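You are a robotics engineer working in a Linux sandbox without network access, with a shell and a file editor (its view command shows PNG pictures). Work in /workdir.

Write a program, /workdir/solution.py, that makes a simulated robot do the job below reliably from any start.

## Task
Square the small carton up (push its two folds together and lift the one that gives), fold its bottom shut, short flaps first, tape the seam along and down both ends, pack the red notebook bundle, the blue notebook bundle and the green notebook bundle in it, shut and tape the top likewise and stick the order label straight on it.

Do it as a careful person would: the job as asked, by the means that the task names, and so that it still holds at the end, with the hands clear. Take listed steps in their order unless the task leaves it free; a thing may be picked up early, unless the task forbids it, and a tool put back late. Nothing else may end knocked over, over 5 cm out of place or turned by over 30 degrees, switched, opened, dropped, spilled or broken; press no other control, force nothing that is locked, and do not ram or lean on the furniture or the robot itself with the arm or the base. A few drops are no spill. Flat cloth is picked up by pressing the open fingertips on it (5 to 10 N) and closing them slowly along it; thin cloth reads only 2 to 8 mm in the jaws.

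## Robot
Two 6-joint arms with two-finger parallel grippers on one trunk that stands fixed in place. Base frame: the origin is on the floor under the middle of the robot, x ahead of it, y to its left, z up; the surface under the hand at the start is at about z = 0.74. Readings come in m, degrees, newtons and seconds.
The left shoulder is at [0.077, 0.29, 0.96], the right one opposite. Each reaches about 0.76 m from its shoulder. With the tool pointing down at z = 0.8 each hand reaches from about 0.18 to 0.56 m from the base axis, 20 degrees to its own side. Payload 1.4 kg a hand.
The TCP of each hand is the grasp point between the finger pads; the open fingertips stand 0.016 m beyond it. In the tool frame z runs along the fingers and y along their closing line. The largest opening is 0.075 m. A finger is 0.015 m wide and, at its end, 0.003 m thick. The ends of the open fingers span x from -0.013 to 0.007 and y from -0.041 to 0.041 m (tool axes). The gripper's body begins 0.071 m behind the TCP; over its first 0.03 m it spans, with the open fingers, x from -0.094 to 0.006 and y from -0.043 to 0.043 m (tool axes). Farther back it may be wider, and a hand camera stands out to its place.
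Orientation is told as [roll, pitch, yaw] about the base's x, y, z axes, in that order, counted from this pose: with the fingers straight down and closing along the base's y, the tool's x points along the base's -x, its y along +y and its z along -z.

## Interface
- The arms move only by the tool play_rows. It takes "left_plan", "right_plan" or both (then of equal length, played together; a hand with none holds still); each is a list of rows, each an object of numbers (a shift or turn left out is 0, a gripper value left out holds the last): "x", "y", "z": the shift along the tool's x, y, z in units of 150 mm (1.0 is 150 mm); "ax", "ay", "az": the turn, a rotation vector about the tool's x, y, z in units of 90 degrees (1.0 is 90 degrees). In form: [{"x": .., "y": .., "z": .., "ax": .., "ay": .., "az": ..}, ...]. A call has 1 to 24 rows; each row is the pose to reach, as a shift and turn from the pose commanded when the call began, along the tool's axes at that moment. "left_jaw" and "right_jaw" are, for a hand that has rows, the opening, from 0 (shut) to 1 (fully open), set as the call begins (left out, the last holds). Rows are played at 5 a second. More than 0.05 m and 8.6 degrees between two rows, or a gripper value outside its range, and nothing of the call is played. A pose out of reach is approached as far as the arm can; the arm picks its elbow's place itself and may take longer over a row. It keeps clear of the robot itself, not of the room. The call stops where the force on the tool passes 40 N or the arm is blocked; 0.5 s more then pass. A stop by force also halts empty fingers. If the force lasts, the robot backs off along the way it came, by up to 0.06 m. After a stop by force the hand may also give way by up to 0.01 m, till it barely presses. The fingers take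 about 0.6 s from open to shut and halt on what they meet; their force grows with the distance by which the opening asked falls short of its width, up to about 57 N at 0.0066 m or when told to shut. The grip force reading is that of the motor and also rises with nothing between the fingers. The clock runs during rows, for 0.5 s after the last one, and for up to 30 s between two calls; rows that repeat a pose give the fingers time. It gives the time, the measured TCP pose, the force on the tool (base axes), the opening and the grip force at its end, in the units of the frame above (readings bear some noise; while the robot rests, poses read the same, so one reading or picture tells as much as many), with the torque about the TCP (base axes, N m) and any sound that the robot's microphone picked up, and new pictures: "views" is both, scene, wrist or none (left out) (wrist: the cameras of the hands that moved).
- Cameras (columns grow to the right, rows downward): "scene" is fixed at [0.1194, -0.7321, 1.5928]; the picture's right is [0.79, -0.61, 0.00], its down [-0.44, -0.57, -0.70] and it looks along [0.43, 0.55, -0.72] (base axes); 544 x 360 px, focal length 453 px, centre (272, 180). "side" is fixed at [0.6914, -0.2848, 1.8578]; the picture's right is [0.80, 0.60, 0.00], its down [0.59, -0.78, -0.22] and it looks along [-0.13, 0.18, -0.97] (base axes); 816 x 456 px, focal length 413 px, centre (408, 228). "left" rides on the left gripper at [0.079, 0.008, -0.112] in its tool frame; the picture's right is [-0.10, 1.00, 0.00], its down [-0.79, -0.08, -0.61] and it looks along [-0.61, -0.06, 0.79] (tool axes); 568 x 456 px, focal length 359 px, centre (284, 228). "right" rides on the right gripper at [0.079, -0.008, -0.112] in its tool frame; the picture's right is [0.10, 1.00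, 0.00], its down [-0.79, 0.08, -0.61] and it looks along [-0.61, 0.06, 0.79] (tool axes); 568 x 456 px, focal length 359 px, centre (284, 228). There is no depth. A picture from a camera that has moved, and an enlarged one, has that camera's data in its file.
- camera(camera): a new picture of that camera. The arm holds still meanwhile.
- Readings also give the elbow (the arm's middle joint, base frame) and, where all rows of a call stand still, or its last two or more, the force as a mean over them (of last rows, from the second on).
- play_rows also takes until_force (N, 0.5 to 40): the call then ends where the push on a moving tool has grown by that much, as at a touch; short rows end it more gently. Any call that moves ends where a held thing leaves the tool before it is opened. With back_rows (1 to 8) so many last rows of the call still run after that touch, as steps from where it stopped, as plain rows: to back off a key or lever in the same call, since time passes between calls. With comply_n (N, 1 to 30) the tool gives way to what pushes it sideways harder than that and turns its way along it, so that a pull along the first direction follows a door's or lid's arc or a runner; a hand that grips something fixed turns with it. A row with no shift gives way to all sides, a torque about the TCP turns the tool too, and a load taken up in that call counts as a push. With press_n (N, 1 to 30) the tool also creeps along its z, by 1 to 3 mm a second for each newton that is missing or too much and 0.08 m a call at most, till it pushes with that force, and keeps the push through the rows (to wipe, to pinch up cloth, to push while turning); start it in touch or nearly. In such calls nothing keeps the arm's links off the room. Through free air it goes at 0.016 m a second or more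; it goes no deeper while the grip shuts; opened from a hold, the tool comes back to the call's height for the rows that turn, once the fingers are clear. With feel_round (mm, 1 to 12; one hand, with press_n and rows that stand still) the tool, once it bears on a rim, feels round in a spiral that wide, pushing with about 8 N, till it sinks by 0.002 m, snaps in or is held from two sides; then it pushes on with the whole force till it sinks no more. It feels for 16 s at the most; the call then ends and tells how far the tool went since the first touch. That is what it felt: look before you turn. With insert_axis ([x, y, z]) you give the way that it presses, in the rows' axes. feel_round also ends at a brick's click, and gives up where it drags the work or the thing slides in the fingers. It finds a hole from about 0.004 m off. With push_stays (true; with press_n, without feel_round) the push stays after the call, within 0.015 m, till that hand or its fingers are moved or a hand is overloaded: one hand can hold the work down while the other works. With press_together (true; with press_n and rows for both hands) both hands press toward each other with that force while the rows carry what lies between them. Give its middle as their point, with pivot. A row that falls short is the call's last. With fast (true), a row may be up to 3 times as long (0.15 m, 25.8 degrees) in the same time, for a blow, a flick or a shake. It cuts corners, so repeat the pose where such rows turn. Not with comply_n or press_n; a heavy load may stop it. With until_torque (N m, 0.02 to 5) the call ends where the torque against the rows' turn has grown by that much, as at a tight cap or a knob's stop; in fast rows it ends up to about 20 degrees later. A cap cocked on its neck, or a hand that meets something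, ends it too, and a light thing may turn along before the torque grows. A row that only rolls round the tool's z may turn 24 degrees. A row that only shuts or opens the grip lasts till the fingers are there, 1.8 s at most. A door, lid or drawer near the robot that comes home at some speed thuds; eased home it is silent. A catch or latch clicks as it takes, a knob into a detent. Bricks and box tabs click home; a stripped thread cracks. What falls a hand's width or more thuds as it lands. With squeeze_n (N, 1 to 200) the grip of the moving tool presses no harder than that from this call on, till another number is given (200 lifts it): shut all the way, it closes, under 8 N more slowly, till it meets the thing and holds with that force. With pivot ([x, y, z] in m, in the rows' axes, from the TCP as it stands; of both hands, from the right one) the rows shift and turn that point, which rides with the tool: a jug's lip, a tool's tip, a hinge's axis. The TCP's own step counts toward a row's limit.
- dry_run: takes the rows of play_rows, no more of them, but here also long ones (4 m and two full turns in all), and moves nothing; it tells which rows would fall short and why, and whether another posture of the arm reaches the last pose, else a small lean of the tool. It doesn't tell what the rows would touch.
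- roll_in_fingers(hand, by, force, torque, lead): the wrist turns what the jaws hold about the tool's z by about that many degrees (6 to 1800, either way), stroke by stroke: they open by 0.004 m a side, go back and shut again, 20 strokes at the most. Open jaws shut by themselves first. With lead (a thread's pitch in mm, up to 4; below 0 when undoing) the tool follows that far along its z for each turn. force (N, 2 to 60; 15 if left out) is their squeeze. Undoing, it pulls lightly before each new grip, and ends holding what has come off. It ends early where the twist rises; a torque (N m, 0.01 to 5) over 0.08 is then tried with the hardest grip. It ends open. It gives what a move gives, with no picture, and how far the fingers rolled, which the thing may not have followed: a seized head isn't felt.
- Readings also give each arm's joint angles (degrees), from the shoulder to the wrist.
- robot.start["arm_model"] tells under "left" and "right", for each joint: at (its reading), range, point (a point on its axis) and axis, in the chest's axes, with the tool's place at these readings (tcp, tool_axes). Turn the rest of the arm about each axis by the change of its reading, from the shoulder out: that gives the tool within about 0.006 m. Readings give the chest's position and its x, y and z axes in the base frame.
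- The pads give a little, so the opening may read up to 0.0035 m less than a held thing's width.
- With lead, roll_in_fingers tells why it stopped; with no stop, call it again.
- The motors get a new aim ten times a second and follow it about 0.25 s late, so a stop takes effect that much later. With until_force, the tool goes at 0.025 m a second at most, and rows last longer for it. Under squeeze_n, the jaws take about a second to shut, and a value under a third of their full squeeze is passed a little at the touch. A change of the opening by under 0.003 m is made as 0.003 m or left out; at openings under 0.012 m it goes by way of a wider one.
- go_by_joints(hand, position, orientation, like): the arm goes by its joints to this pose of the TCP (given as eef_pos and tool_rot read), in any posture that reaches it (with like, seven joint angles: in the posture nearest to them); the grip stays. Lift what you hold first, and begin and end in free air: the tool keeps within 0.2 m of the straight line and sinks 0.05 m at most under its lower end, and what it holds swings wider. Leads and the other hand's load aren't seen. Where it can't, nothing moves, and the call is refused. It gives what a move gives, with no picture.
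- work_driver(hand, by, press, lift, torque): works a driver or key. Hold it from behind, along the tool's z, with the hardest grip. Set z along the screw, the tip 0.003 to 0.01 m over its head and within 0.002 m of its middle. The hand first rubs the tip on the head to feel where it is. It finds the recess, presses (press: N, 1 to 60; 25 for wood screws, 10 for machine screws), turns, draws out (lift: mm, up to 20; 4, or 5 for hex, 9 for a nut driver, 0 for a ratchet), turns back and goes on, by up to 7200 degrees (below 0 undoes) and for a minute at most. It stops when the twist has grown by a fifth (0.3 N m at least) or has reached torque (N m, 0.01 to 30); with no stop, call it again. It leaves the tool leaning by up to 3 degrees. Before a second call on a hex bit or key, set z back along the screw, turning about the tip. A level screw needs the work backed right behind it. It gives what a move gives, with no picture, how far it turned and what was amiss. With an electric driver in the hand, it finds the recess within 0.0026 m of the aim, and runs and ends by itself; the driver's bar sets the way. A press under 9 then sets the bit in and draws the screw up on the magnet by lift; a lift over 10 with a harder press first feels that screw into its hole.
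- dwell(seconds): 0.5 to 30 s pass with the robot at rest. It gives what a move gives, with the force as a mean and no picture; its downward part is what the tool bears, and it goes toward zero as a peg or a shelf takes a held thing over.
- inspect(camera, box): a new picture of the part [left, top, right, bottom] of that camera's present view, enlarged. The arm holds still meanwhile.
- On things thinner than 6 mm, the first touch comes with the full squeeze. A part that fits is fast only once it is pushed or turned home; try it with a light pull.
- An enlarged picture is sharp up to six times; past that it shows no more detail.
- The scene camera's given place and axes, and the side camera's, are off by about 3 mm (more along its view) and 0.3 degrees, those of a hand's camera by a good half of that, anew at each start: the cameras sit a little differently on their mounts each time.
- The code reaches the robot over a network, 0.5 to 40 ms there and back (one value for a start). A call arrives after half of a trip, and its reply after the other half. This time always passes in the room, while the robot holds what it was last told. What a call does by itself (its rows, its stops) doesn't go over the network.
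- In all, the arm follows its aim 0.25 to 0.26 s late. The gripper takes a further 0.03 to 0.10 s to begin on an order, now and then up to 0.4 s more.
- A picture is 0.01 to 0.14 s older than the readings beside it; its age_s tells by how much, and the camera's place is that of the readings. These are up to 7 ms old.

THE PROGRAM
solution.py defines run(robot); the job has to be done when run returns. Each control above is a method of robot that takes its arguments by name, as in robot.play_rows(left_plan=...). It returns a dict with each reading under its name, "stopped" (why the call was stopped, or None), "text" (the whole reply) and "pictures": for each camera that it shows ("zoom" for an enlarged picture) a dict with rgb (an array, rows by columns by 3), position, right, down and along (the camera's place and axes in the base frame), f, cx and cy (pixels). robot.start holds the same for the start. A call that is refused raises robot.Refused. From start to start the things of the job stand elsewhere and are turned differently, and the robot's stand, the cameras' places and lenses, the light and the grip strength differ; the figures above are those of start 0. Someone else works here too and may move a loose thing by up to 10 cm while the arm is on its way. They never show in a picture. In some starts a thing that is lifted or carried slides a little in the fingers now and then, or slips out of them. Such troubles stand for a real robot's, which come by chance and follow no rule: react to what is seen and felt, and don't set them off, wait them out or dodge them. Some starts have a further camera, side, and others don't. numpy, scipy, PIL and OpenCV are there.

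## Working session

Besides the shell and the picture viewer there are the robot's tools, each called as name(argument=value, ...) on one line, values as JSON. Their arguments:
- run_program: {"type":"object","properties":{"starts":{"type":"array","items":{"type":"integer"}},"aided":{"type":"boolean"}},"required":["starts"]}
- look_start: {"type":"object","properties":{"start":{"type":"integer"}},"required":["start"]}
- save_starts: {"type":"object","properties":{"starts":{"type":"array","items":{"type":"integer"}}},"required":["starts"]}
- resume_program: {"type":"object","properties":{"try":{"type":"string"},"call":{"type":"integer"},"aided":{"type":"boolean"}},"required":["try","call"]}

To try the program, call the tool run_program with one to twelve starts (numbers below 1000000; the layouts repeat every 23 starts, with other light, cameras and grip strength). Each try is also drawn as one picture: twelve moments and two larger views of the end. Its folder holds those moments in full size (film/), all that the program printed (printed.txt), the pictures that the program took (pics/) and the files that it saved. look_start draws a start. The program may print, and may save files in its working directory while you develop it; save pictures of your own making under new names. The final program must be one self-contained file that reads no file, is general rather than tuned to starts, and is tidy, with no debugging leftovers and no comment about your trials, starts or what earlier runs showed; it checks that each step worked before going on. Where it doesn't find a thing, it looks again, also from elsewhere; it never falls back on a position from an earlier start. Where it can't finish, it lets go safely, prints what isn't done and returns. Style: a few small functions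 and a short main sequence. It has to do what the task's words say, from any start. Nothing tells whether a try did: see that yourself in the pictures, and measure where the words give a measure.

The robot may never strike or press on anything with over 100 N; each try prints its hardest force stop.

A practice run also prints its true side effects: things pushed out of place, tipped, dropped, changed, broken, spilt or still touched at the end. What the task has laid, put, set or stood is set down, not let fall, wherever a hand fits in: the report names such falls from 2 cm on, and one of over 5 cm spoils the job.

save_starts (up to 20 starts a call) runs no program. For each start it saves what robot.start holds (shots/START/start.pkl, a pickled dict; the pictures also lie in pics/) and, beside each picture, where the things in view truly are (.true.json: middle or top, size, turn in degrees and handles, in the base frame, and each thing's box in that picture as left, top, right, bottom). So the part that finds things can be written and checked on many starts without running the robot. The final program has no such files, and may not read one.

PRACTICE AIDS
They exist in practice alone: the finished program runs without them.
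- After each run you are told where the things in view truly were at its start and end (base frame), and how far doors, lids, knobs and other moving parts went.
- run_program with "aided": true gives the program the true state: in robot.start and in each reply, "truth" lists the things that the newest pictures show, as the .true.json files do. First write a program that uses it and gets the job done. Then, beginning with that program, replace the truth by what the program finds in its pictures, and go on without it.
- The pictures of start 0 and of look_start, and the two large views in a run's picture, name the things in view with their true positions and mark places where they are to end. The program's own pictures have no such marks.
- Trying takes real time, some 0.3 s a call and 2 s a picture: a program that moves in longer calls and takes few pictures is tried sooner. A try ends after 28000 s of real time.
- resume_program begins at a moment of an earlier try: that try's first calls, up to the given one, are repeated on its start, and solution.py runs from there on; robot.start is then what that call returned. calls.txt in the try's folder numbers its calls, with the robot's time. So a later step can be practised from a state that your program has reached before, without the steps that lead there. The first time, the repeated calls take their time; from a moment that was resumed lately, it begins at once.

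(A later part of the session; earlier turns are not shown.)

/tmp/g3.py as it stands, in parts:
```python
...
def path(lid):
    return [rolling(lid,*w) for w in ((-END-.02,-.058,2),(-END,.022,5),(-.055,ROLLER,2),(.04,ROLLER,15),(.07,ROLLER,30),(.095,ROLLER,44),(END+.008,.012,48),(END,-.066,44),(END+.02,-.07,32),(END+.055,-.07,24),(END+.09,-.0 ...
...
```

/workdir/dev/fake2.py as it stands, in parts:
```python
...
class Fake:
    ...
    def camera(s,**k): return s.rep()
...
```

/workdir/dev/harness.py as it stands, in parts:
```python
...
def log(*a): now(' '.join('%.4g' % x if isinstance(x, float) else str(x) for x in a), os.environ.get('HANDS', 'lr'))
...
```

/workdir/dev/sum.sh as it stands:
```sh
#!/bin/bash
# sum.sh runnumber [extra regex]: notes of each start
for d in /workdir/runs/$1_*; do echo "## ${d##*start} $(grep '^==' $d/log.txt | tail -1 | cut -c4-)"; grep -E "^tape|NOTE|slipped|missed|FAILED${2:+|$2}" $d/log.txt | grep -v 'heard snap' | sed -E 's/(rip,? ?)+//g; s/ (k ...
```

run_program(starts=[201,202,206,207], aided=true)

```text
start 201: the program ran to its end; ended at 1072 s after 704 calls; force stops 0; side effects: none; picture: runs/094_start201/film.png
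truly, at the start (base frame, m): notebook bundle middle [0.514, -0.004, 0.786], turned 71.0 degrees; small carton inside top [0.475, -0.185, 0.823], turned -90.0 degrees; notebook bundle middle [0.384, 0.102, 0.786], turned -72.0 degrees; notebook bundle middle [0.603, 0.188, 0.786], turned -73.0 degrees; order label middle [0.666, 0.021, 0.815], turned -73.0 degrees; small carton left bottom flap middle [0.432, -0.154, 0.748], turned to 0.0 degrees (shut 90.0, open 0.0); small carton front bottom flap middle [0.428, -0.185, 0.742], turned to 0.0 degrees (shut 90.0, open 0.0); small carton back bottom flap middle [0.428, -0.344, 0.751], turned to 0.0 degrees (shut 90.0, open 0.0); small carton left wall middle [0.524, -0.155, 0.748], turned to 2.0 degrees (shut 90.0, open 0.0); small carton back wall middle [0.524, -0.345, 0.751], turned to 178.0 degrees (shut 90.0, open 0.0); small carton left top flap middle [0.617, -0.155, 0.748], turned to 0.0 degrees (shut 90.0, open 0.0); small carton front top flap middle [0.62, -0.185, 0.742], turned to 0.0 degrees (shut 90.0, open 0.0)
truly, at the end (base frame, m): small carton middle [0.493, -0.266, 0.797], turned -77.0 degrees; notebook bundle middle [0.418, -0.343, 0.793], turned 104.0 degrees; notebook bundle middle [0.401, -0.289, 0.79], turned -71.0 degrees; notebook bundle middle [0.385, -0.233, 0.793], turned -78.0 degrees; order label middle [0.457, -0.277, 0.855], turned -167.0 degrees; small carton left top flap middle [0.398, -0.218, 0.849], turned to 89.8 degrees (shut 90.0, open 0.0); small carton back top flap middle [0.374, -0.299, 0.853], turned to 90.1 degrees (shut 90.0, open 0.0); small carton right top flap middle [0.429, -0.357, 0.849], turned to 89.8 degrees (shut 90.0, open 0.0); small carton front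 top flap middle [0.453, -0.276, 0.853], turned to 90.1 degrees (shut 90.0, open 0.0); small carton left wall middle [0.387, -0.179, 0.797], turned to 88.4 degrees (shut 90.0, open 0.0); small carton back wall middle [0.334, -0.308, 0.797], turned to 91.6 degrees (shut 90.0, open 0.0); small carton right wall middle [0.439, -0.396, 0.797], turned to 88.4 degrees (shut 90.0, open 0.0); small carton left bottom flap middle [0.398, -0.218, 0.745], turned to 89.7 degrees (shut 90.0, open 0.0); small carton back bottom flap middle [0.374, -0.299, 0.742], turned to 90.0 degrees (shut 90.0, open 0.0); red tape gun middle [0.35, -0.645, 0.769], turned 22.0 degrees; small carton front bottom flap middle [0.453, -0.276, 0.742], turned to 90.0 degrees (shut 90.0, open 0.0)
truly, parts that move: small carton left bottom flap turns from 90 (shut) to 0 (open) degrees: 0 at the start, -0.2 to 114.9 on the way, 89.7 at the end; small carton front bottom flap turns from 90 (shut) to 0 (open) degrees: 0 at the start, -0.1 to 90.3 on the way, 90 at the end; small carton back bottom flap turns from 90 (shut) to 0 (open) degrees: 0 at the start, 0 to 90.3 on the way, 90 at the end; small carton left wall turns from 90 (shut) to 0 (open) degrees: 2 at the start, 2 to 135 on the way, 88.4 at the end; small carton back wall turns from 90 (shut) to 0 (open) degrees: 178 at the start, 45 to 178 on the way, 91.6 at the end; small carton left top flap turns from 90 (shut) to 0 (open) degrees: 0 at the start, -1.4 to 96 on the way, 89.8 at the end; small carton front top flap turns from 90 (shut) to 0 (open) degrees: 0 at the start, -1.2 to 90.3 on the way, 90.1 at the end; small carton back top flap turns from 90 (shut) to 0 (open) degrees: 0 at the start, -4.9 to 90.3 on the way, 90.1 at the end
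FAILED Failed('the carton does not stand as it should') ['steps', 'label_carton', 'expect_carton'] 1106

start 202: the program ran to its end; ended at 1109 s after 716 calls; force stops 0; side effects: none; picture: runs/094_start202/film.png
truly, at the start (base frame, m): small carton middle [0.37, -0.079, 0.742], turned -97.0 degrees; notebook bundle middle [0.525, 0.337, 0.786], turned -83.0 degrees; small carton inside top [0.32, -0.073, 0.823], turned -97.0 degrees; notebook bundle middle [0.405, 0.162, 0.786], turned -46.0 degrees; notebook bundle middle [0.361, 0.326, 0.786], turned -76.0 degrees; order label middle [0.625, 0.206, 0.815], turned -98.0 degrees; small carton left bottom flap middle [0.281, -0.038, 0.748], turned to 0.0 degrees (shut 90.0, open 0.0); small carton front bottom flap middle [0.274, -0.068, 0.742], turned to 0.0 degrees (shut 90.0, open 0.0); small carton left wall middle [0.373, -0.049, 0.748], turned to 2.0 degrees (shut 90.0, open 0.0); small carton back bottom flap middle [0.255, -0.227, 0.751], turned to 0.0 degrees (shut 90.0, open 0.0); small carton back wall middle [0.351, -0.238, 0.751], turned to 178.0 degrees (shut 90.0, open 0.0); small carton left top flap middle [0.465, -0.06, 0.748], turned to 0.0 degrees (shut 90.0, open 0.0); small carton right bottom flap middle [0.256, -0.257, 0.745], turned to -0.0 degrees (shut 90.0, open 0.0); small carton front top flap middle [0.465, -0.09, 0.742], turned to 0.0 degrees (shut 90.0, open 0.0); small carton right wall middle [0.347, -0.268, 0.745], turned to 2.0 degrees (shut 90.0, open 0.0); small carton back top flap middle [0.447, -0.249, 0.751], turned to 0.0 degrees (shut 90.0, open 0.0)
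truly, at the end (base frame, m): small carton middle [0.496, -0.219, 0.797], turned -79.0 degrees; notebook bundle middle [0.419, -0.285, 0.793], turned -81.0 degrees; small carton inside top [0.415, -0.236, 0.748], turned -79.0 degrees; notebook bundle middle [0.408, -0.234, 0.79], turned -80.0 degrees; notebook bundle middle [0.4, -0.182, 0.793], turned -80.0 degrees; order label middle [0.442, -0.234, 0.855], turned -170.0 degrees; small carton right top flap middle [0.429, -0.308, 0.849], turned to 89.9 degrees (shut 90.0, open 0.0); small carton back top flap middle [0.376, -0.248, 0.853], turned to 90.2 degrees (shut 90.0, open 0.0); small carton right wall middle [0.438, -0.347, 0.797], turned to 88.3 degrees (shut 90.0, open 0.0); small carton back wall middle [0.336, -0.256, 0.797], turned to 91.7 degrees (shut 90.0, open 0.0); small carton front top flap middle [0.456, -0.227, 0.853], turned to 90.2 degrees (shut 90.0, open 0.0); small carton left top flap middle [0.403, -0.168, 0.849], turned to 89.9 degrees (shut 90.0, open 0.0); red tape gun middle [0.518, -0.413, 0.769], turned 10.0 degrees; small carton back bottom flap middle [0.376, -0.248, 0.742], turned to 90.0 degrees (shut 90.0, open 0.0); small carton front bottom flap middle [0.456, -0.227, 0.742], turned to 90.0 degrees (shut 90.0, open 0.0); small carton left wall middle [0.394, -0.128, 0.797], turned to 88.3 degrees (shut 90.0, open 0.0)
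truly, parts that move: small carton left bottom flap turns from 90 (shut) to 0 (open) degrees: 0 at the start, 0 to 116.5 on the way, 89.7 at the end; small carton front bottom flap turns from 90 (shut) to 0 (open) degrees: 0 at the start, -0.3 to 90.3 on the way, 90 at the end; small carton left wall turns from 90 (shut) to 0 (open) degrees: 2 at the start, 2 to 135 on the way, 88.3 at the end; small carton back bottom flap turns from 90 (shut) to 0 (open) degrees: 0 at the start, -0.7 to 90.3 on the way, 90 at the end; small carton back wall turns from 90 (shut) to 0 (open) degrees: 178 at the start, 45 to 178 on the way, 91.7 at the end; small carton left top flap turns from 90 (shut) to 0 (open) degrees: 0 at the start, -0.6 to 95.6 on the way, 89.9 at the end; small carton right bottom flap turns from 90 (shut) to 0 (open) degrees: -0 at the start, -0 to 119.5 on the way, 89.7 at the end; small carton front top flap turns from 90 (shut) to 0 (open) degrees: 0 at the start, -0.1 to 90.3 on the way, 90.2 at the end

start 206: the program ran to its end; ended at 1114 s after 743 calls; force stops 0; side effects: none; picture: runs/094_start206/film.png
truly, at the start (base frame, m): small carton middle [0.449, -0.283, 0.742], turned -102.0 degrees; notebook bundle middle [0.368, -0.086, 0.786], turned 112.0 degrees; small carton inside top [0.401, -0.272, 0.823], turned -102.0 degrees; notebook bundle middle [0.42, 0.001, 0.786], turned -94.0 degrees; notebook bundle middle [0.41, 0.108, 0.786], turned 49.0 degrees; order label middle [0.634, 0.042, 0.815], turned -101.0 degrees; small carton left bottom flap middle [0.365, -0.234, 0.748], turned to 0.0 degrees (shut 90.0, open 0.0); small carton front bottom flap middle [0.355, -0.262, 0.742], turned to 0.0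 degrees (shut 90.0, open 0.0); small carton left wall middle [0.456, -0.253, 0.748], turned to 2.0 degrees (shut 90.0, open 0.0); small carton back bottom flap middle [0.321, -0.418, 0.751], turned to 0.0 degrees (shut 90.0, open 0.0); small carton right bottom flap middle [0.318, -0.449, 0.745], turned to -0.0 degrees (shut 90.0, open 0.0); small carton back wall middle [0.415, -0.439, 0.751], turned to 178.0 degrees (shut 90.0, open 0.0); small carton left top flap middle [0.546, -0.273, 0.748], turned to 0.0 degrees (shut 90.0, open 0.0); small carton front top flap middle [0.543, -0.304, 0.742], turned to 0.0 degrees (shut 90.0, open 0.0); small carton right wall middle [0.408, -0.469, 0.745], turned to 2.0 degrees (shut 90.0, open 0.0); small carton back top flap middle [0.509, -0.46, 0.751], turned to 0.0 degrees (shut 90.0, open 0.0)
truly, at the end (base frame, m): small carton middle [0.497, -0.219, 0.797], turned -80.0 degrees; notebook bundle middle [0.42, -0.286, 0.793], turned 100.0 degrees; small carton inside top [0.416, -0.233, 0.748], turned -80.0 degrees; notebook bundle middle [0.408, -0.234, 0.79], turned -79.0 degrees; notebook bundle middle [0.398, -0.18, 0.793], turned 99.0 degrees; order label middle [0.444, -0.224, 0.855], turned -172.0 degrees; small carton right top flap middle [0.428, -0.305, 0.849], turned to 89.9 degrees (shut 90.0, open 0.0); small carton back top flap middle [0.376, -0.244, 0.853], turned to 90.2 degrees (shut 90.0, open 0.0); small carton right wall middle [0.436, -0.345, 0.797], turned to 88.5 degrees (shut 90.0, open 0.0); small carton back wall middle [0.336, -0.251, 0.797], turned to 91.5 degrees (shut 90.0, open 0.0); small carton front top flap middle [0.457, -0.226, 0.853], turned to 90.2 degrees (shut 90.0, open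 0.0); parts bin middle [0.27, 0.54, 1.093], turned 0.0 degrees; small carton left top flap middle [0.405, -0.165, 0.849], turned to 89.9 degrees (shut 90.0, open 0.0); small carton back bottom flap middle [0.376, -0.244, 0.742], turned to 90.0 degrees (shut 90.0, open 0.0); small carton front bottom flap middle [0.457, -0.226, 0.742], turned to 90.0 degrees (shut 90.0, open 0.0); small carton left wall middle [0.397, -0.125, 0.797], turned to 88.5 degrees (shut 90.0, open 0.0)
truly, parts that move: small carton left bottom flap turns from 90 (shut) to 0 (open) degrees: 0 at the start, 0 to 114.7 on the way, 89.7 at the end; small carton front bottom flap turns from 90 (shut) to 0 (open) degrees: 0 at the start, 0 to 90.3 on the way, 90 at the end; small carton left wall turns from 90 (shut) to 0 (open) degrees: 2 at the start, 2 to 135 on the way, 88.5 at the end; small carton back bottom flap turns from 90 (shut) to 0 (open) degrees: 0 at the start, 0 to 90.3 on the way, 90 at the end; small carton right bottom flap turns from 90 (shut) to 0 (open) degrees: -0 at the start, -1.1 to 115.2 on the way, 89.7 at the end; small carton back wall turns from 90 (shut) to 0 (open) degrees: 178 at the start, 45 to 178 on the way, 91.5 at the end; small carton left top flap turns from 90 (shut) to 0 (open) degrees: 0 at the start, -0.5 to 95.6 on the way, 89.9 at the end; small carton front top flap turns from 90 (shut) to 0 (open) degrees: 0 at the start, -2.1 to 90.3 on the way, 90.2 at the end

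start 207: the program ran to its end; ended at 1065 s after 701 calls; force stops 0; side effects: none; picture: runs/094_start207/film.png
truly, at the start (base frame, m): small carton middle [0.442, -0.168, 0.742], turned -74.0 degrees; notebook bundle middle [0.429, 0.022, 0.786], turned -90.0 degrees; small carton inside top [0.394, -0.181, 0.823], turned -74.0 degrees; notebook bundle middle [0.371, 0.231, 0.786], turned 138.0 degrees; notebook bundle middle [0.54, 0.28, 0.786], turned -16.0 degrees; order label middle [0.613, 0.068, 0.815], turned -113.0 degrees; small carton left bottom flap middle [0.345, -0.164, 0.748], turned to 0.0 degrees (shut 90.0, open 0.0); small carton front bottom flap middle [0.349, -0.194, 0.742], turned to 0.0 degrees (shut 90.0, open 0.0); small carton left wall middle [0.434, -0.139, 0.748], turned to 2.0 degrees (shut 90.0, open 0.0); small carton back bottom flap middle [0.393, -0.348, 0.751], turned to 0.0 degrees (shut 90.0, open 0.0); small carton left top flap middle [0.523, -0.114, 0.748], turned to 0.0 degrees (shut 90.0, open 0.0); small carton front top flap middle [0.535, -0.142, 0.742], turned to 0.0 degrees (shut 90.0, open 0.0); small carton back wall middle [0.485, -0.322, 0.751], turned to 178.0 degrees (shut 90.0, open 0.0); small carton back top flap middle [0.578, -0.296, 0.751], turned to 0.0 degrees (shut 90.0, open 0.0); label feeder middle [0.636, 0.057, 0.777], turned -113.0 degrees
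truly, at the end (base frame, m): small carton middle [0.495, -0.221, 0.797], turned -79.0 degrees; notebook bundle middle [0.425, -0.288, 0.793], turned -80.0 degrees; small carton inside top [0.414, -0.236, 0.748], turned -79.0 degrees; notebook bundle middle [0.412, -0.236, 0.79], turned 102.0 degrees; notebook bundle middle [0.398, -0.184, 0.793], turned -80.0 degrees; order label middle [0.441, -0.237, 0.855], turned -172.0 degrees; small carton right top flap middle [0.427, -0.308, 0.849], turned to 89.9 degrees (shut 90.0, open 0.0); small carton back top flap middle [0.374, -0.248, 0.853], turned to 90.2 degrees (shut 90.0, open 0.0); small carton right wall middle [0.435, -0.348, 0.797], turned to 88.4 degrees (shut 90.0, open 0.0); small carton back wall middle [0.334, -0.255, 0.797], turned to 91.6 degrees (shut 90.0, open 0.0); small carton front top flap middle [0.455, -0.229, 0.853], turned to 90.2 degrees (shut 90.0, open 0.0); red tape gun middle [0.504, -0.502, 0.769], turned 24.0 degrees; small carton left top flap middle [0.402, -0.168, 0.849], turned to 89.9 degrees (shut 90.0, open 0.0); small carton back bottom flap middle [0.374, -0.248, 0.742], turned to 90.0 degrees (shut 90.0, open 0.0); small carton front bottom flap middle [0.455, -0.229, 0.742], turned to 90.0 degrees (shut 90.0, open 0.0); small carton left wall middle [0.394, -0.128, 0.797], turned to 88.4 degrees (shut 90.0, open 0.0)
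truly, parts that move: small carton left bottom flap turns from 90 (shut) to 0 (open) degrees: 0 at the start, 0 to 116.4 on the way, 89.7 at the end; small carton front bottom flap turns from 90 (shut) to 0 (open) degrees: 0 at the start, 0 to 90.3 on the way, 90 at the end; small carton left wall turns from 90 (shut) to 0 (open) degrees: 2 at the start, 2 to 135 on the way, 88.4 at the end; small carton back bottom flap turns from 90 (shut) to 0 (open) degrees: 0 at the start, 0 to 90.3 on the way, 90 at the end; small carton left top flap turns from 90 (shut) to 0 (open) degrees: 0 at the start, -0.4 to 95.6 on the way, 89.9 at the end; small carton front top flap turns from 90 (shut) to 0 (open) degrees: 0 at the start, -1.5 to 90.3 on the way, 90.2 at the end; small carton back wall turns from 90 (shut) to 0 (open) degrees: 178 at the start, 45 to 178 on the way, 91.6 at the end; small carton back top flap turns from 90 (shut) to 0 (open) degrees: 0 at the start, -5.7 to 90.3 on the way, 90.2 at the end
```

```bash
cd /workdir && cat > dev/m.py <<'E'
"""montage: m.py out.png dir pattern from to [width]"""
import sys,glob,re,os
from PIL import Image,ImageDraw
out,d,pat,a,b=sys.argv[1:6]; w=int(sys.argv[6]) if len(sys.argv)>6 else 300
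T={int(l.split()[0]):l.split()[1] for l in open('/workdir/runs/%s/calls.txt'%d) if l[0].isdigit()}
F=sorted((int(os.path.basename(f).split('_')[0]),f) for f in glob.glob('/workdir/runs/%s/pics/*.png'%d) if re.search(pat,os.path.basename(f)))
F=[(k,f) for k,f in F if int(a)<=k<=int(b)]
n=1500//w; h=int(w*.8); M=Image.new('RGB',(min(n,len(F))*w,h*((len(F)+n-1)//n)))
for i,(k,f) in enumerate(F):
    im=Image.open(f).convert('RGB'); im.thumbnail((w,h)); ImageDraw.Draw(im).text((3,3),os.path.basename(f)[:-4]+' '+T.get(k,''),fill=(255,255,0)); M.paste(im,(i%n*w,i//n*h))
M.save(out); print(len(F))
E
ls runs/093_start202/pics | grep png | tr '\n' ' '; cat runs/093_start202/pics/$(ls runs/093_start202/pics | grep json | tail -1); python3 dev/m.py /tmp/m.png 093_start202 zoom 85 240 250; dev/sum.sh 094 'fit_carton.*0\.[0-7][0-9]$' | head -40
```

```text
000_left.png 000_right.png 000_scene.png 000_side.png 003_right.png 006_right.png 008_right.png 010_right.png 013_right.png 015_right.png 018_right.png 020_right.png 023_right.png 025_right.png 027_zoom.png 028_zoom.png 031_left.png 033_left.png 036_left.png 038_left.png 040_left.png 043_left.png 045_left.png 048_left.png 050_left.png 053_left.png 056_left.png 058_left.png 060_left.png 063_left.png 066_right.png 069_right.png 071_left.png 076_left.png 092_right.png 099_right.png 109_right.png 112_right.png 114_right.png 115_zoom.png 118_right.png 120_right.png 122_right.png 123_zoom.png 124_zoom.png 130_right.png 144_right.png 146_left.png 149_right.png 150_zoom.png 151_zoom.png 161_left.png 164_right.png 165_zoom.png 166_zoom.png 168_right.png 170_left.png 172_right.png 173_zoom.png 174_zoom.png 189_left.png 191_right.png 192_zoom.png 193_zoom.png 208_left.png 210_right.png 211_zoom.png 212_zoom.png 227_left.png 229_right.png 230_zoom.png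 231_zoom.png 246_left.png 248_right.png 249_zoom.png 250_zoom.png {"position": [0.5967, 0.1743, 1.7885], "right": [-0.809, 0.5878, 0.0], "down": [0.5682, 0.7819, -0.2565], "along": [-0.1508, -0.2075, -0.9665], "f": 990.5, "cx": 444.0, "cy": 346.9, "age_s": 0.031}15
## 201 10 label_carton 979
 fit_carton 282s [ 0.427 -0.111 2.062 7.5 ] 0.50
 fit_carton 371s [ 0.393 -0.064 -5.125 -0.375] 0.77
tape [37 35 33 33 31 34 33 34 31 32 34 48 48 48 23 17 15] 
 fit_carton 604s [ 0.365 -0.176 2. -1.25 ] 0.64
tape [36 36 35 37 36 36 36 36 36 35 35 35 35 35 26 19 17] snap
 fit_carton 1072s [ 0.413 -0.284 12.625 3. ] 0.77
FAILED Failed('the carton does not stand as it should') ['steps', 'label_carton', 'expect_carton'] 1106
## 202 11 put_gun_back 1076
 fit_carton 268s [ 0.355 -0.128 -22. -3.5 ] 0.75
tape [32 20 22 21 18 20 18 18 20 21 21 35 34 34 21 20 20] 
 NOTE 646 stopped in row 5 (left h the held thing left the tool; the commanded pose is now the measured one stopped in row 5 (left hand): the held thing left the tool; th
slipped fbf=90
tape [30 27 27 28 20 20 20 19 22 19 24 29 29 28 38 34 32] ktf=90 ftf=90
## 206 11 put_gun_back 1079
 fit_carton 287s [ 0.413 -0.097 -8. 14. ] 0.63
 fit_carton 377s [ 0.383 -0.062 -4.5 0. ] 0.78
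tape [28 33 35 31 31 30 30 31 30 31 33 37 37 37 21 19 19] snap
 NOTE 884 heard snap,
tape [32 32 31 30 30 31 31 31 31 30 30 32 30 30 21 18 17] ktf=90 ftf=90
## 207 11 put_gun_back 1029
 fit_carton 243s [ 0.345 -0.115 -13.25 -0.25 ] 0.64
 fit_carton 332s [ 0.387 -0.056 -4. -2. ] 0.79
tape [37 35 34 33 33 30 31 31 33 31 33 43 42 45 23 20 21] 
 NOTE 834 heard snap,
tape [36 36 35 33 33 32 33 32 34 34 35 27 25 24 33 29 22] snap ktf=90 ftf=90
```

View /tmp/m.png

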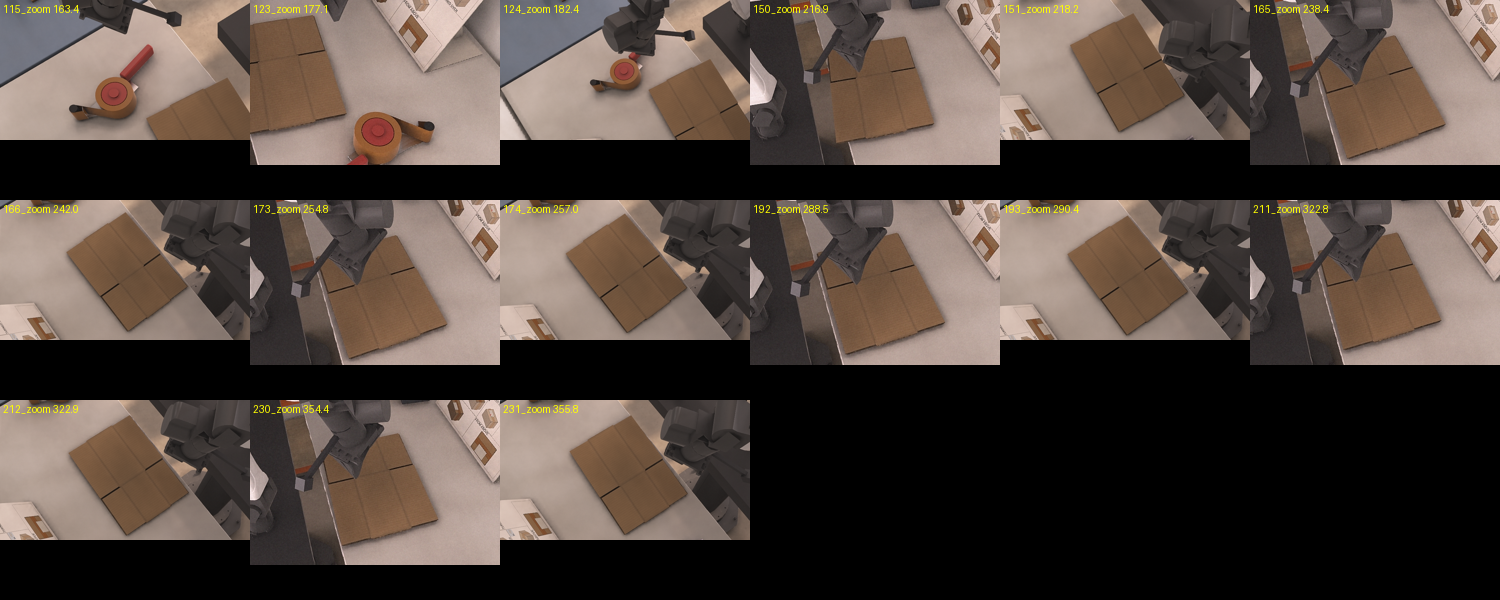

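```bash
cd /workdir && head -3 runs/093_start202/calls.txt; sed -n '128,175p' runs/093_start202/calls.txt | tr '\n' ';'; echo; grep -n -E "calibrate|^slid|^8 |^12 |^16 |fit_flat" runs/094_start202/log.txt | cut -c1-220; cat > dev/peek.py <<'E'
import numpy as np
def run(robot):
    s=robot.start
    print({k:v for k,v in s.items() if k.startswith(('left_','right_')) and 'elbow' not in k and 'torque' not in k}); print(s.get('stopped'))
    for c in ('left','right','scene'): r=robot.camera(camera=c)
    try: robot.camera(camera='side')
    except robot.Refused: pass
    for h in ('left','right'):
        p=r['pictures']['scene']; d=np.array(s[h+'_eef_pos'])-p['position']; u=p['cx']+p['f']*(d@p['right'])/(d@p['along']); v=p['cy']+p['f']*(d@p['down'])/(d@p['along'])
        try: robot.inspect(camera='scene',box=[int(max(0,u-50)),int(max(0,v-40)),int(min(544,u+50)),int(min(360,v+40))])
        except robot.Refused: pass
E
cp dev/peek.py solution.py
```

```text
1 1.7 s play_rows
2 4.0 s play_rows
3 4.1 s camera
128 185.9 s play_rows;129 188.3 s play_rows;130 189.6 s play_rows;131 192.1 s play_rows;132 193.0 s play_rows;133 195.0 s play_rows;134 196.9 s play_rows;135 199.7 s play_rows;136 199.8 s camera;137 202.3 s play_rows;138 202.4 s camera;139 202.4 s inspect;140 202.5 s inspect;141 206.2 s play_rows;142 206.2 s camera;143 207.0 s play_rows;144 207.0 s camera;145 210.2 s play_rows;146 210.2 s camera;147 210.3 s inspect;148 210.3 s inspect;149 214.3 s play_rows;150 216.9 s play_rows;151 218.2 s play_rows;152 220.6 s play_rows;153 221.8 s play_rows;154 223.6 s play_rows;155 224.6 s play_rows;156 225.5 s play_rows;157 227.7 s play_rows;158 230.0 s play_rows;159 232.0 s play_rows;160 235.3 s play_rows;161 235.4 s camera;162 238.3 s play_rows;163 238.3 s camera;164 238.3 s inspect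;165 238.4 s inspect;166 242.0 s play_rows;167 246.2 s play_rows;168 247.6 s play_rows;169 249.9 s play_rows;170 251.1 s play_rows;171 252.9 s play_rows;172 253.9 s play_rows;173 254.8 s play_rows;174 257.0 s play_rows;175 259.3 s play_rows;
2:  fit_flat 0s [ 0.349 -0.158 -4.25 ] 0.9289303269095732
3:  calibrate 59s [ 0.359 -0.162 -6.474] 1.9743041222481932
19:  fit_flat 136s [ 0.358 -0.163 -6.   ] 0.9510756715720039
20:slide 0.3941 [0, 0]  [ 0.361 -0.155  0.747] (-6.0, 0) l [0.358 0.038 0.743] e[ 2. -6.  2.] F[ 6.  0. -2.] r [ 0.326 -0.355  0.748] e[2. 5. 1.] F[-4.  0.  3.]
21:slid 0.391  [ 0.387 -0.209  0.747] (2.0, 0) l [ 0.357 -0.02   0.743] e[-4. -4.  1.] F[ 5.  0. -2.] r [ 0.377 -0.41   0.749] e[ 5. 10.  1.] F[-5.  1.  2.]
22:  fit_flat 156s [ 0.384 -0.213  1.75 ] 0.9568839216773248
26:  fit_flat 164s [ 0.382 -0.213  2.   ] 0.9565298866275772
27:8 -0.03853  [ 0.386 -0.187  0.746] (0.0, 0) l [ 0.357 -0.045  0.77 ] e[  1. -37.  28.] F[-1.  1. -2.] r [ 0.376 -0.373  0.792] e[-8. 41.  7.] F[ 2. -4. -2.]
28:12 -0.07604  [ 0.386 -0.187  0.746] (0.0, 0) l [ 0.355 -0.065  0.788] e[ -0. -57.  46.] F[ 1.  0. -2.] r [ 0.372 -0.356  0.801] e[-11.  58.  16.] F[ 2. -2. -2.]
29:16 -0.1147  [ 0.386 -0.187  0.746] (0.0, 0) l [ 0.354 -0.085  0.808] e[ -1. -77.  67.] F[-1.  1. -2.] r [ 0.368 -0.338  0.811] e[-16.  75.  21.] F[ 2. -3. -1.]
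30:12 -0.1017  [ 0.386 -0.187  0.746] (0.0, 0) l [ 0.359 -0.077  0.803] e[  4. -69.  62.] F[-0. -0. -1.] r [ 0.372 -0.34   0.842] e[-11.  57.  12.] F[ 3. -3. -2.]
31:  fit_flat 192s [ 0.383 -0.19  -0.25 ] 0.9563546596173162
32:8 -0.000986  [ 0.385 -0.182  0.762] (2.0, 4) l [0.358 0.008 0.744] e[-6. -8.  2.] F[ 0.  7. -1.] r [ 0.385 -0.384  0.78 ] e[ 6.  8. -5.] F[  2. -10.  -1.]
33:12 -0.003794 lw=12 [ 0.385 -0.18   0.762] (2.0, 0) l [0.358 0.008 0.744] e[-5. -8.  3.] F[ 1. 11. -3.] r [ 0.386 -0.381  0.781] e[ 7. 10. -3.] F[  2. -16.  -2.]
34:16 -0.004708 lw=15 [ 0.383 -0.178  0.765] (3.0, 0) l [0.352 0.008 0.743] e[-11.  -8.   2.] F[ 1. 16. -2.] r [ 0.389 -0.378  0.788] e[10. 12. -2.] F[  1. -15.   3.]
35:12 -0.01656 lw=33 [ 0.381 -0.17   0.788] (3.0, 0) l [0.351 0.009 0.744] e[-12.  -7.   2.] F[-1. 12. -4.] r [ 0.383 -0.358  0.832] e[ 5. 16.  2.] F[  2. -14.   4.]
```

```bash
cd /workdir && for d in runs/08[4-9]_* runs/09[0-4]_*; do [ -f $d/log.txt ] && awk -v d=${d#runs/} '/^8 /{n++; if ($2<-0.012) {s=$0; sub(/F\[[^]]*\]/,"",s); print d, n, substr(s,1,170)}} /^16 /{ if ($2<-0.03 && last>-0.012) print d,n,substr($0,1,190)} /^8 /{last=$2} END{if(n) tot=tot n}' $d/log.txt; done; grep -h -c "^8 " runs/08[4-9]_*/log.txt runs/09[0-4]_*/log.txt | sort | uniq -c; python3 dev/m.py /tmp/m.png 093_start206 'zoom|left' 630 760 250; tail -100 runs/093_start206/calls.txt | awk '{printf "%s %s %s; ",$1,$2,substr($4,1,1)}'
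```

```text
084_start126 1 8 -0.04557  [ 0.388 -0.177  0.746] (0.0, 0) l [ 0.361 -0.024  0.766] e[  0. -33.  24.]  r [ 0.38  -0.356  0.79 ] e[-10.  44.   9.] F[ 0. -2. -2.]
084_start129 1 8 -0.04559  [ 0.438 -0.185  0.746] (-3.0, 0) l [ 0.412 -0.04   0.772] e[ -8. -35.  26.]  r [ 0.406 -0.373  0.786] e[-17.  46.  -0.] F[-1. -0. -1.]
084_start129 2 8 -0.04469  [ 0.44  -0.161  0.746] (-8.0, 0) l [ 0.427 -0.012  0.771] e[-11. -37.  24.]  r [ 0.392 -0.344  0.784] e[-18.  43.  -1.] F[ 1. -3. -2.]
087_start133 1 8 -0.03839  [ 0.391 -0.185  0.746] None l [ 0.367 -0.043  0.768] e[ -1. -35.  26.]  r [ 0.368 -0.369  0.788] e[-11.  46.   5.] F[ 1. -1. -2.]
090_start138 1 8 -0.04057  [ 0.387 -0.193  0.746] (0.0, 0) l [ 0.361 -0.036  0.768] e[  1. -32.  26.]  r [ 0.38  -0.372  0.79 ] e[-8. 41.  9.] F[-2.  2.  0.]
094_start202 1 8 -0.03853  [ 0.386 -0.187  0.746] (0.0, 0) l [ 0.357 -0.045  0.77 ] e[  1. -37.  28.]  r [ 0.376 -0.373  0.792] e[-8. 41.  7.] F[ 2. -4. -2.]
      5 0
     29 1
      4 2
      1 3
14
588 839.0 i; 589 839.0 i; 590 842.7 p; 591 845.2 p; 592 846.6 p; 593 847.3 p; 594 848.0 p; 595 848.7 p; 596 849.6 p; 597 855.1 p; 598 858.2 p; 599 861.6 p; 600 866.5 p; 601 866.5 c; 602 870.3 p; 603 870.4 c; 604 870.4 i; 605 870.4 i; 606 875.3 p; 607 875.3 c; 608 877.3 p; 609 878.0 p; 610 878.7 p; 611 879.4 p; 612 882.4 p; 613 882.4 c; 614 887.0 p; 615 888.1 p; 616 888.8 p; 617 889.6 p; 618 890.3 p; 619 890.3 c; 620 891.2 p; 621 892.0 p; 622 892.8 p; 623 893.5 p; 624 895.2 p; 625 900.6 p; 626 906.0 p; 627 906.8 p; 628 906.8 c; 629 908.0 p; 630 908.7 p; 631 909.4 p; 632 910.1 p; 633 911.5 p; 634 912.6 p; 635 913.7 p; 636 914.8 p; 637 915.6 p; 638 916.9 p; 639 917.6 p; 640 918.7 p; 641 919.9 p; 642 921.7 p; 643 923.4 p; 644 925.6 p; 645 927.7 p; 646 930.2 p; 647 931.6 p; 648 933.1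 p; 649 934.4 p; 650 935.8 p; 651 937.1 p; 652 939.7 p; 653 943.2 p; 654 946.3 p; 655 949.5 p; 656 950.8 p; 657 953.5 p; 658 955.3 p; 659 960.7 p; 660 966.0 p; 661 969.5 p; 662 970.3 p; 663 971.0 p; 664 971.8 p; 665 972.5 p; 666 974.1 p; 667 974.9 p; 668 976.2 p; 669 979.1 p; 670 983.7 p; 671 983.7 c; 672 985.9 p; 673 986.0 c; 674 990.1 p; 675 990.1 c; 676 990.2 i; 677 990.2 i; 678 993.3 p; 679 993.3 c; 680 996.9 p; 681 996.9 c; 682 997.0 i; 683 997.0 i; 684 999.4 p; 685 1000.2 p; 686 1002.0 p; 687 1002.7 p; 
```

View /tmp/m.png

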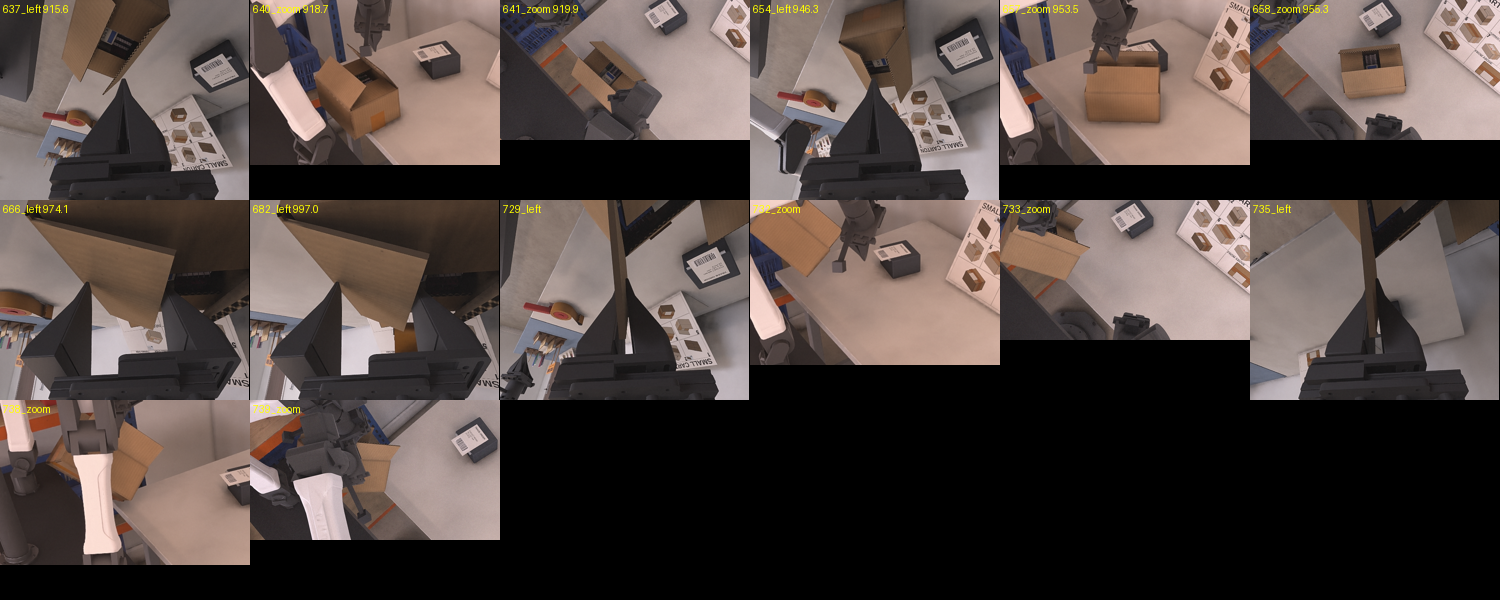

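```bash
cd /workdir && python3 dev/m.py /tmp/m.png 093_start206 'zoom|left|right' 637 667 375; cat dev/fl.py; python3 dev/fl.py 090 091 092 094 | tail -50
```

```text
10
"""fl.py runs... : summary of flap shutting"""
import sys,glob,re
for r in sys.argv[1:]:
  for d in sorted(glob.glob('/workdir/runs/%s_*'%r)):
    try: L=open(d+'/log.txt').read().split('\n')
    except: continue
    out=None
    for l in L:
        w=l.split(' ')[0]
        def c(): 
            m=re.search(r'\[ ?([-\d.]+) +([-\d.]+) +([-\d.]+) *\] \(([-\d.]+)',l); return [float(x) for x in m.groups()] if m else [0]*4
        def hin(ks): return '/'.join((re.search(k+tb+r'f=(-?\d+)',l) or [0,'0'])[1] for k in ks)
        def err(h): 
            m=re.search(' '+h+r' \[.*?\] e\[(.*?)\]',l); return ','.join('%d'%float(x) for x in m[1].split())
        if w=='short': c0=c(); tb='b' if c0[2]>.85 else 't'; out='%s %s'%(d.split('/')[-1],tb); n=0; bk,fr=('k','f') if tb=='b' else ('f','k')
        if out and w in('trap','out','front','shut'):
            if w=='out':
                n+=1
                if n>1: continue
            out+=' | %s %s (%d,%d,%d)'%(w[0],hin({'trap':bk+'lr','out':bk+'l','front':fr,'shut':bk}[w]),*[round(1e3*(a-b)) for a,b in zip(c()[:2],c0)],c()[3]-c0[3])
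            if w=='out': out+=' e'+err('l')
            if w=='front': out+=' e'+err('r')
        if out and 'find_carton' in l: print(out,'|',hin(bk+fr)); out=None
090_start131 b | t 53/96/97 (-11,1,-2) | o 55/87 (-7,-2,-2) e0,6,2 | f 90 (-2,-1,-3) e-2,-2,1 | s 90 (-3,-1,-3) | 50/52
090_start135 b | t 52/97/96 (-6,0,-1) | o 55/86 (-1,-3,-2) e3,0,1 | f 90 (4,-3,-2) e3,1,1 | s 90 (5,-3,-3) | 50/52
090_start135 t | t 52/95/91 (0,0,0) | o 55/88 (-1,-1,0) e3,1,2 | f 90 (1,-1,-1) e0,0,3 | s 90 (1,-1,-1) | 50/52
090_start136 b | t 53/95/97 (-8,0,-2) | o 56/86 (-3,-3,-2) e3,0,6 | f 90 (5,-5,-4) e10,-5,-1 | s 90 (4,-5,-4) | 50/52
090_start136 t | t 53/94/94 (-1,1,0) | o 56/88 (-1,0,0) e2,1,3 | f 90 (8,-2,-2) e10,-4,0 | s 90 (8,-2,-2) | 50/52
090_start137 b | t 51/96/97 (-11,0,-1) | o 54/85 (-4,-3,-2) e-1,0,-2 | f 90 (4,-5,-4) e4,-5,-3 | s 90 (4,-5,-4) | 50/52
090_start137 t | t 50/91/92 (-4,0,-1) | o 53/88 (-3,-5,-1) e3,0,3 | f 90 (-2,-6,-2) e1,-2,-4 | s 90 (-2,-6,-2) | 50/52
090_start138 b | t 51/95/97 (-10,1,0) | o 54/85 (-13,0,0) e3,-3,2 | f 90 (6,-5,-3) e8,-5,0 | s 90 (5,-5,-3) | 50/52
090_start138 t | t 52/93/95 (-2,1,-1) | o 55/88 (-2,0,-1) e-2,1,0 | f 90 (3,-3,-2) e2,-2,1 | s 90 (3,-3,-2) | 50/52
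090_start139 b | t 52/94/93 (-10,0,0) | o 56/86 (-5,-3,-1) e1,2,8 | f 90 (-2,-3,-2) e2,-1,0 | s 90 (-2,-3,-2) | 50/52
090_start139 t | t 54/91/86 (1,0,1) | o 55/88 (1,-1,0) e0,2,5 | f 90 (4,-2,-1) e4,-2,1 | s 90 (4,-2,-1) | 50/52
090_start140 b | t 52/97/97 (-9,-2,-1) | o 56/86 (-5,-5,-2) e6,1,6 | f 90 (-2,-6,-2) e-2,-3,1 | s 90 (-2,-6,-2) | 50/52
090_start140 t | t 53/95/91 (-2,0,0) | o 57/88 (-2,-1,0) e2,3,1 | f 90 (-1,-1,0) e-2,0,3 | s 90 (-1,-1,0) | 50/52
090_start141 b | t 53/96/95 (-8,1,-2) | o 57/87 (-5,-3,-3) e0,-1,-1 | f 90 (2,-4,-4) e0,-2,3 | s 90 (1,-4,-4) | 50/52
090_start141 t | t 52/94/93 (-5,-1,-2) | o 56/88 (-5,-2,-2) e0,0,-1 | f 90 (-1,-7,-3) e-2,-1,1 | s 90 (-1,-7,-3) | 50/52
091_start137 b | t 53/95/95 (-6,1,-1) | o 55/86 (-2,-2,-1) e0,1,3 | f 90 (2,-2,-2) e6,-4,-1 | s 90 (2,-3,-3) | 50/52
091_start137 t | t 52/92/87 (0,0,0) | o 55/88 (1,0,0) e4,0,2 | f 90 (3,-1,0) e2,-4,1 | s 90 (3,-1,0) | 50/52
091_start139 b | t 52/95/95 (-9,-1,-1) | o 55/86 (-3,-5,-2) e0,1,0 | f 90 (2,-5,-3) e4,-5,-1 | s 90 (1,-5,-3) | 50/52
091_start139 t | t 53/93/88 (-1,0,1) | o 56/88 (-1,0,0) e1,2,2 | f 90 (1,0,0) e2,-2,0 | s 90 (1,0,0) | 50/52
091_start142 b | t 53/94/96 (-5,-1,1) | o 56/86 (1,-4,0) e-1,2,-1 | f 90 (6,-5,-1) e5,-5,1 | s 90 (6,-5,-1) | 51/52
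091_start142 t | t 52/95/94 (1,0,0) | o 56/88 (1,-1,0) e2,0,2 | f 90 (2,-2,-1) e-1,1,2 | s 90 (2,-2,-1) | 50/52
091_start143 b | t 53/96/97 (-7,-1,1) | o 55/86 (-3,-4,0) e0,1,1 | f 90 (4,-4,-1) e7,-4,0 | s 90 (3,-4,-1) | 51/52
091_start143 t | t 52/91/93 (-1,0,0) | o 55/88 (0,-1,0) e0,3,0 | f 90 (10,-6,-2) e7,-4,2 | s 90 (10,-6,-2) | 50/52
091_start144 b | t 51/96/98 (-11,0,1) | o 54/85 (-14,1,1) e2,-2,6 | f 90 (6,-5,-2) e8,-5,-1 | s 90 (5,-6,-3) | 50/52
091_start144 t | t 53/94/88 (-1,0,0) | o 56/88 (-1,0,0) e3,-1,5 | f 90 (-1,-1,-1) e-1,-2,3 | s 90 (-1,-1,-1) | 50/52
092_start131 b | t 52/96/96 (-9,1,0) | o 54/85 (-16,-1,1) e2,2,1 | f 90 (2,-5,-2) e4,-4,0 | s 90 (2,-5,-2) | 50/52
094_start201 b | t 51/97/97 (-7,0,-1) | o 56/86 (-3,-2,-1) e4,1,6 | f 90 (8,-6,-3) e8,-4,0 | s 90 (8,-6,-4) | 50/52
094_start201 t | t 52/93/86 (1,0,-1) | o 56/88 (1,0,-1) e4,-2,6 | f 90 (2,0,-2) e2,-1,2 | s 90 (2,0,-2) | 50/52
094_start202 b | t 52/89/96 (-10,1,-1) | o 56/86 (-15,-2,1) e0,-1,0 | f 90 (6,-7,-3) e8,-4,4 | s 90 (6,-8,-3) | 51/52
094_start202 t | t 54/91/93 (0,0,0) | o 57/88 (0,0,0) e2,-1,5 | f 90 (0,0,0) e2,2,6 | s 90 (1,0,0) | 50/52
094_start206 b | t 50/97/97 (-11,0,-2) | o 51/86 (-20,1,0) e4,-1,5 | f 90 (-2,-4,-3) e0,-4,-1 | s 90 (-2,-4,-4) | 50/52
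094_start206 t | t 53/94/91 (0,0,0) | o 55/88 (0,0,0) e2,1,1 | f 90 (4,-1,-1) e4,-3,-1 | s 90 (3,-1,-1) | 50/52
094_start207 b | t 52/99/96 (-9,0,-1) | o 55/85 (-5,-3,-1) e0,0,0 | f 90 (2,-6,-3) e4,-3,1 | s 90 (2,-6,-3) | 50/52
094_start207 t | t 52/94/90 (0,0,0) | o 56/88 (0,0,0) e-1,0,-1 | f 90 (1,-2,-1) e2,1,3 | s 90 (1,-2,-1) | 50/52
```

View /tmp/m.png

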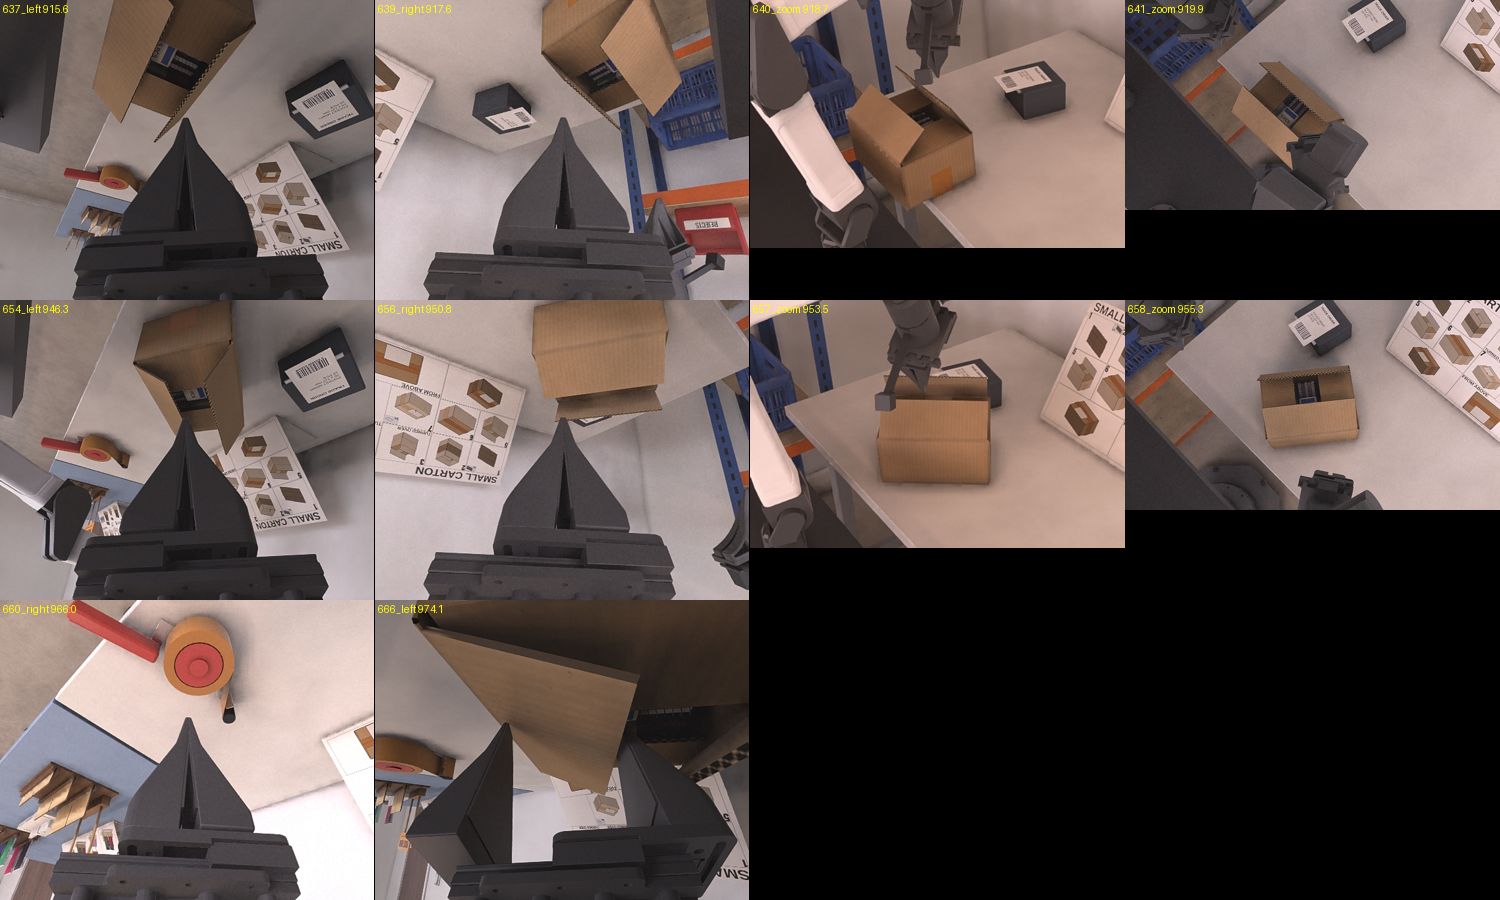

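```bash
cd /workdir && tail -32 runs/093_start207/calls.txt | awk '{printf "%s %s %s; ",$1,$2,substr($4,1,1)}'; echo; python3 - <<'E'
import glob,re
from collections import defaultdict
S=defaultdict(list)
for f in sorted(glob.glob('/workdir/runs/09[0-4]_*/log.txt')+glob.glob('/workdir/runs/08[4-9]_*/log.txt')):
    cur=[];st=''
    for l in open(f):
        if l.startswith('=='): st=l.split()[1]+l.split()[2]
        if 'fit_carton' in l: cur.append(float(l.split()[-1]))
        if 'find_carton' in l: S[st].append((max(cur),f.split('/')[-2][9:],cur)); cur=[]
for k,v in S.items(): print(k,len(v),[(a,b) for a,b,c in sorted(v)[:4]],'median',sorted(v)[len(v)//2][0])
E
python3 dev/m.py /tmp/m.png 094_start201 'zoom|left|right' 735 800 375
```

```text
369 550.0 p; 370 550.8 p; 371 551.5 p; 372 552.2 p; 373 552.9 p; 374 553.7 p; 375 554.4 p; 376 555.3 p; 377 556.0 p; 378 556.8 p; 379 557.5 p; 380 558.3 p; 381 559.1 p; 382 559.9 p; 383 560.6 p; 384 561.3 p; 385 562.0 p; 386 562.8 p; 387 563.7 p; 388 564.4 p; 389 565.1 p; 390 565.9 p; 391 566.6 p; 392 567.3 p; 393 568.1 p; 394 568.8 p; 395 569.6 p; 396 570.9 p; 397 571.9 p; 398 572.8 p; 399 574.1 p; 400 575.4 p; 
2square_up 34 [(0.95, '118'), (0.95, '127'), (0.96, '120'), (0.96, '124')] median 0.96
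3stand_upside_down 70 [(0.8, '128'), (0.83, '135'), (0.85, '129'), (0.85, '129')] median 0.89
4shut_flaps 34 [(0.68, '129'), (0.9, '139'), (0.91, '125'), (0.91, '128')] median 0.92
5tape_bottom 147 [(0.92, '124'), (0.92, '124'), (0.92, '125'), (0.92, '128')] median 0.95
6stand_upright 95 [(0.89, '128'), (0.92, '128'), (0.92, '129'), (0.93, '127')] median 0.95
7pack_bundles 31 [(0.91, '127'), (0.91, '129'), (0.93, '132'), (0.93, '201')] median 0.95
8shut_flaps 31 [(0.87, '129'), (0.91, '139'), (0.92, '127'), (0.92, '132')] median 0.96
9tape_top 160 [(0.93, '123'), (0.93, '129'), (0.93, '135'), (0.93, '136')] median 0.96
10label_carton 26 [(0.8, '201'), (0.87, '128'), (0.88, '123'), (0.88, '129')] median 0.94
8
```

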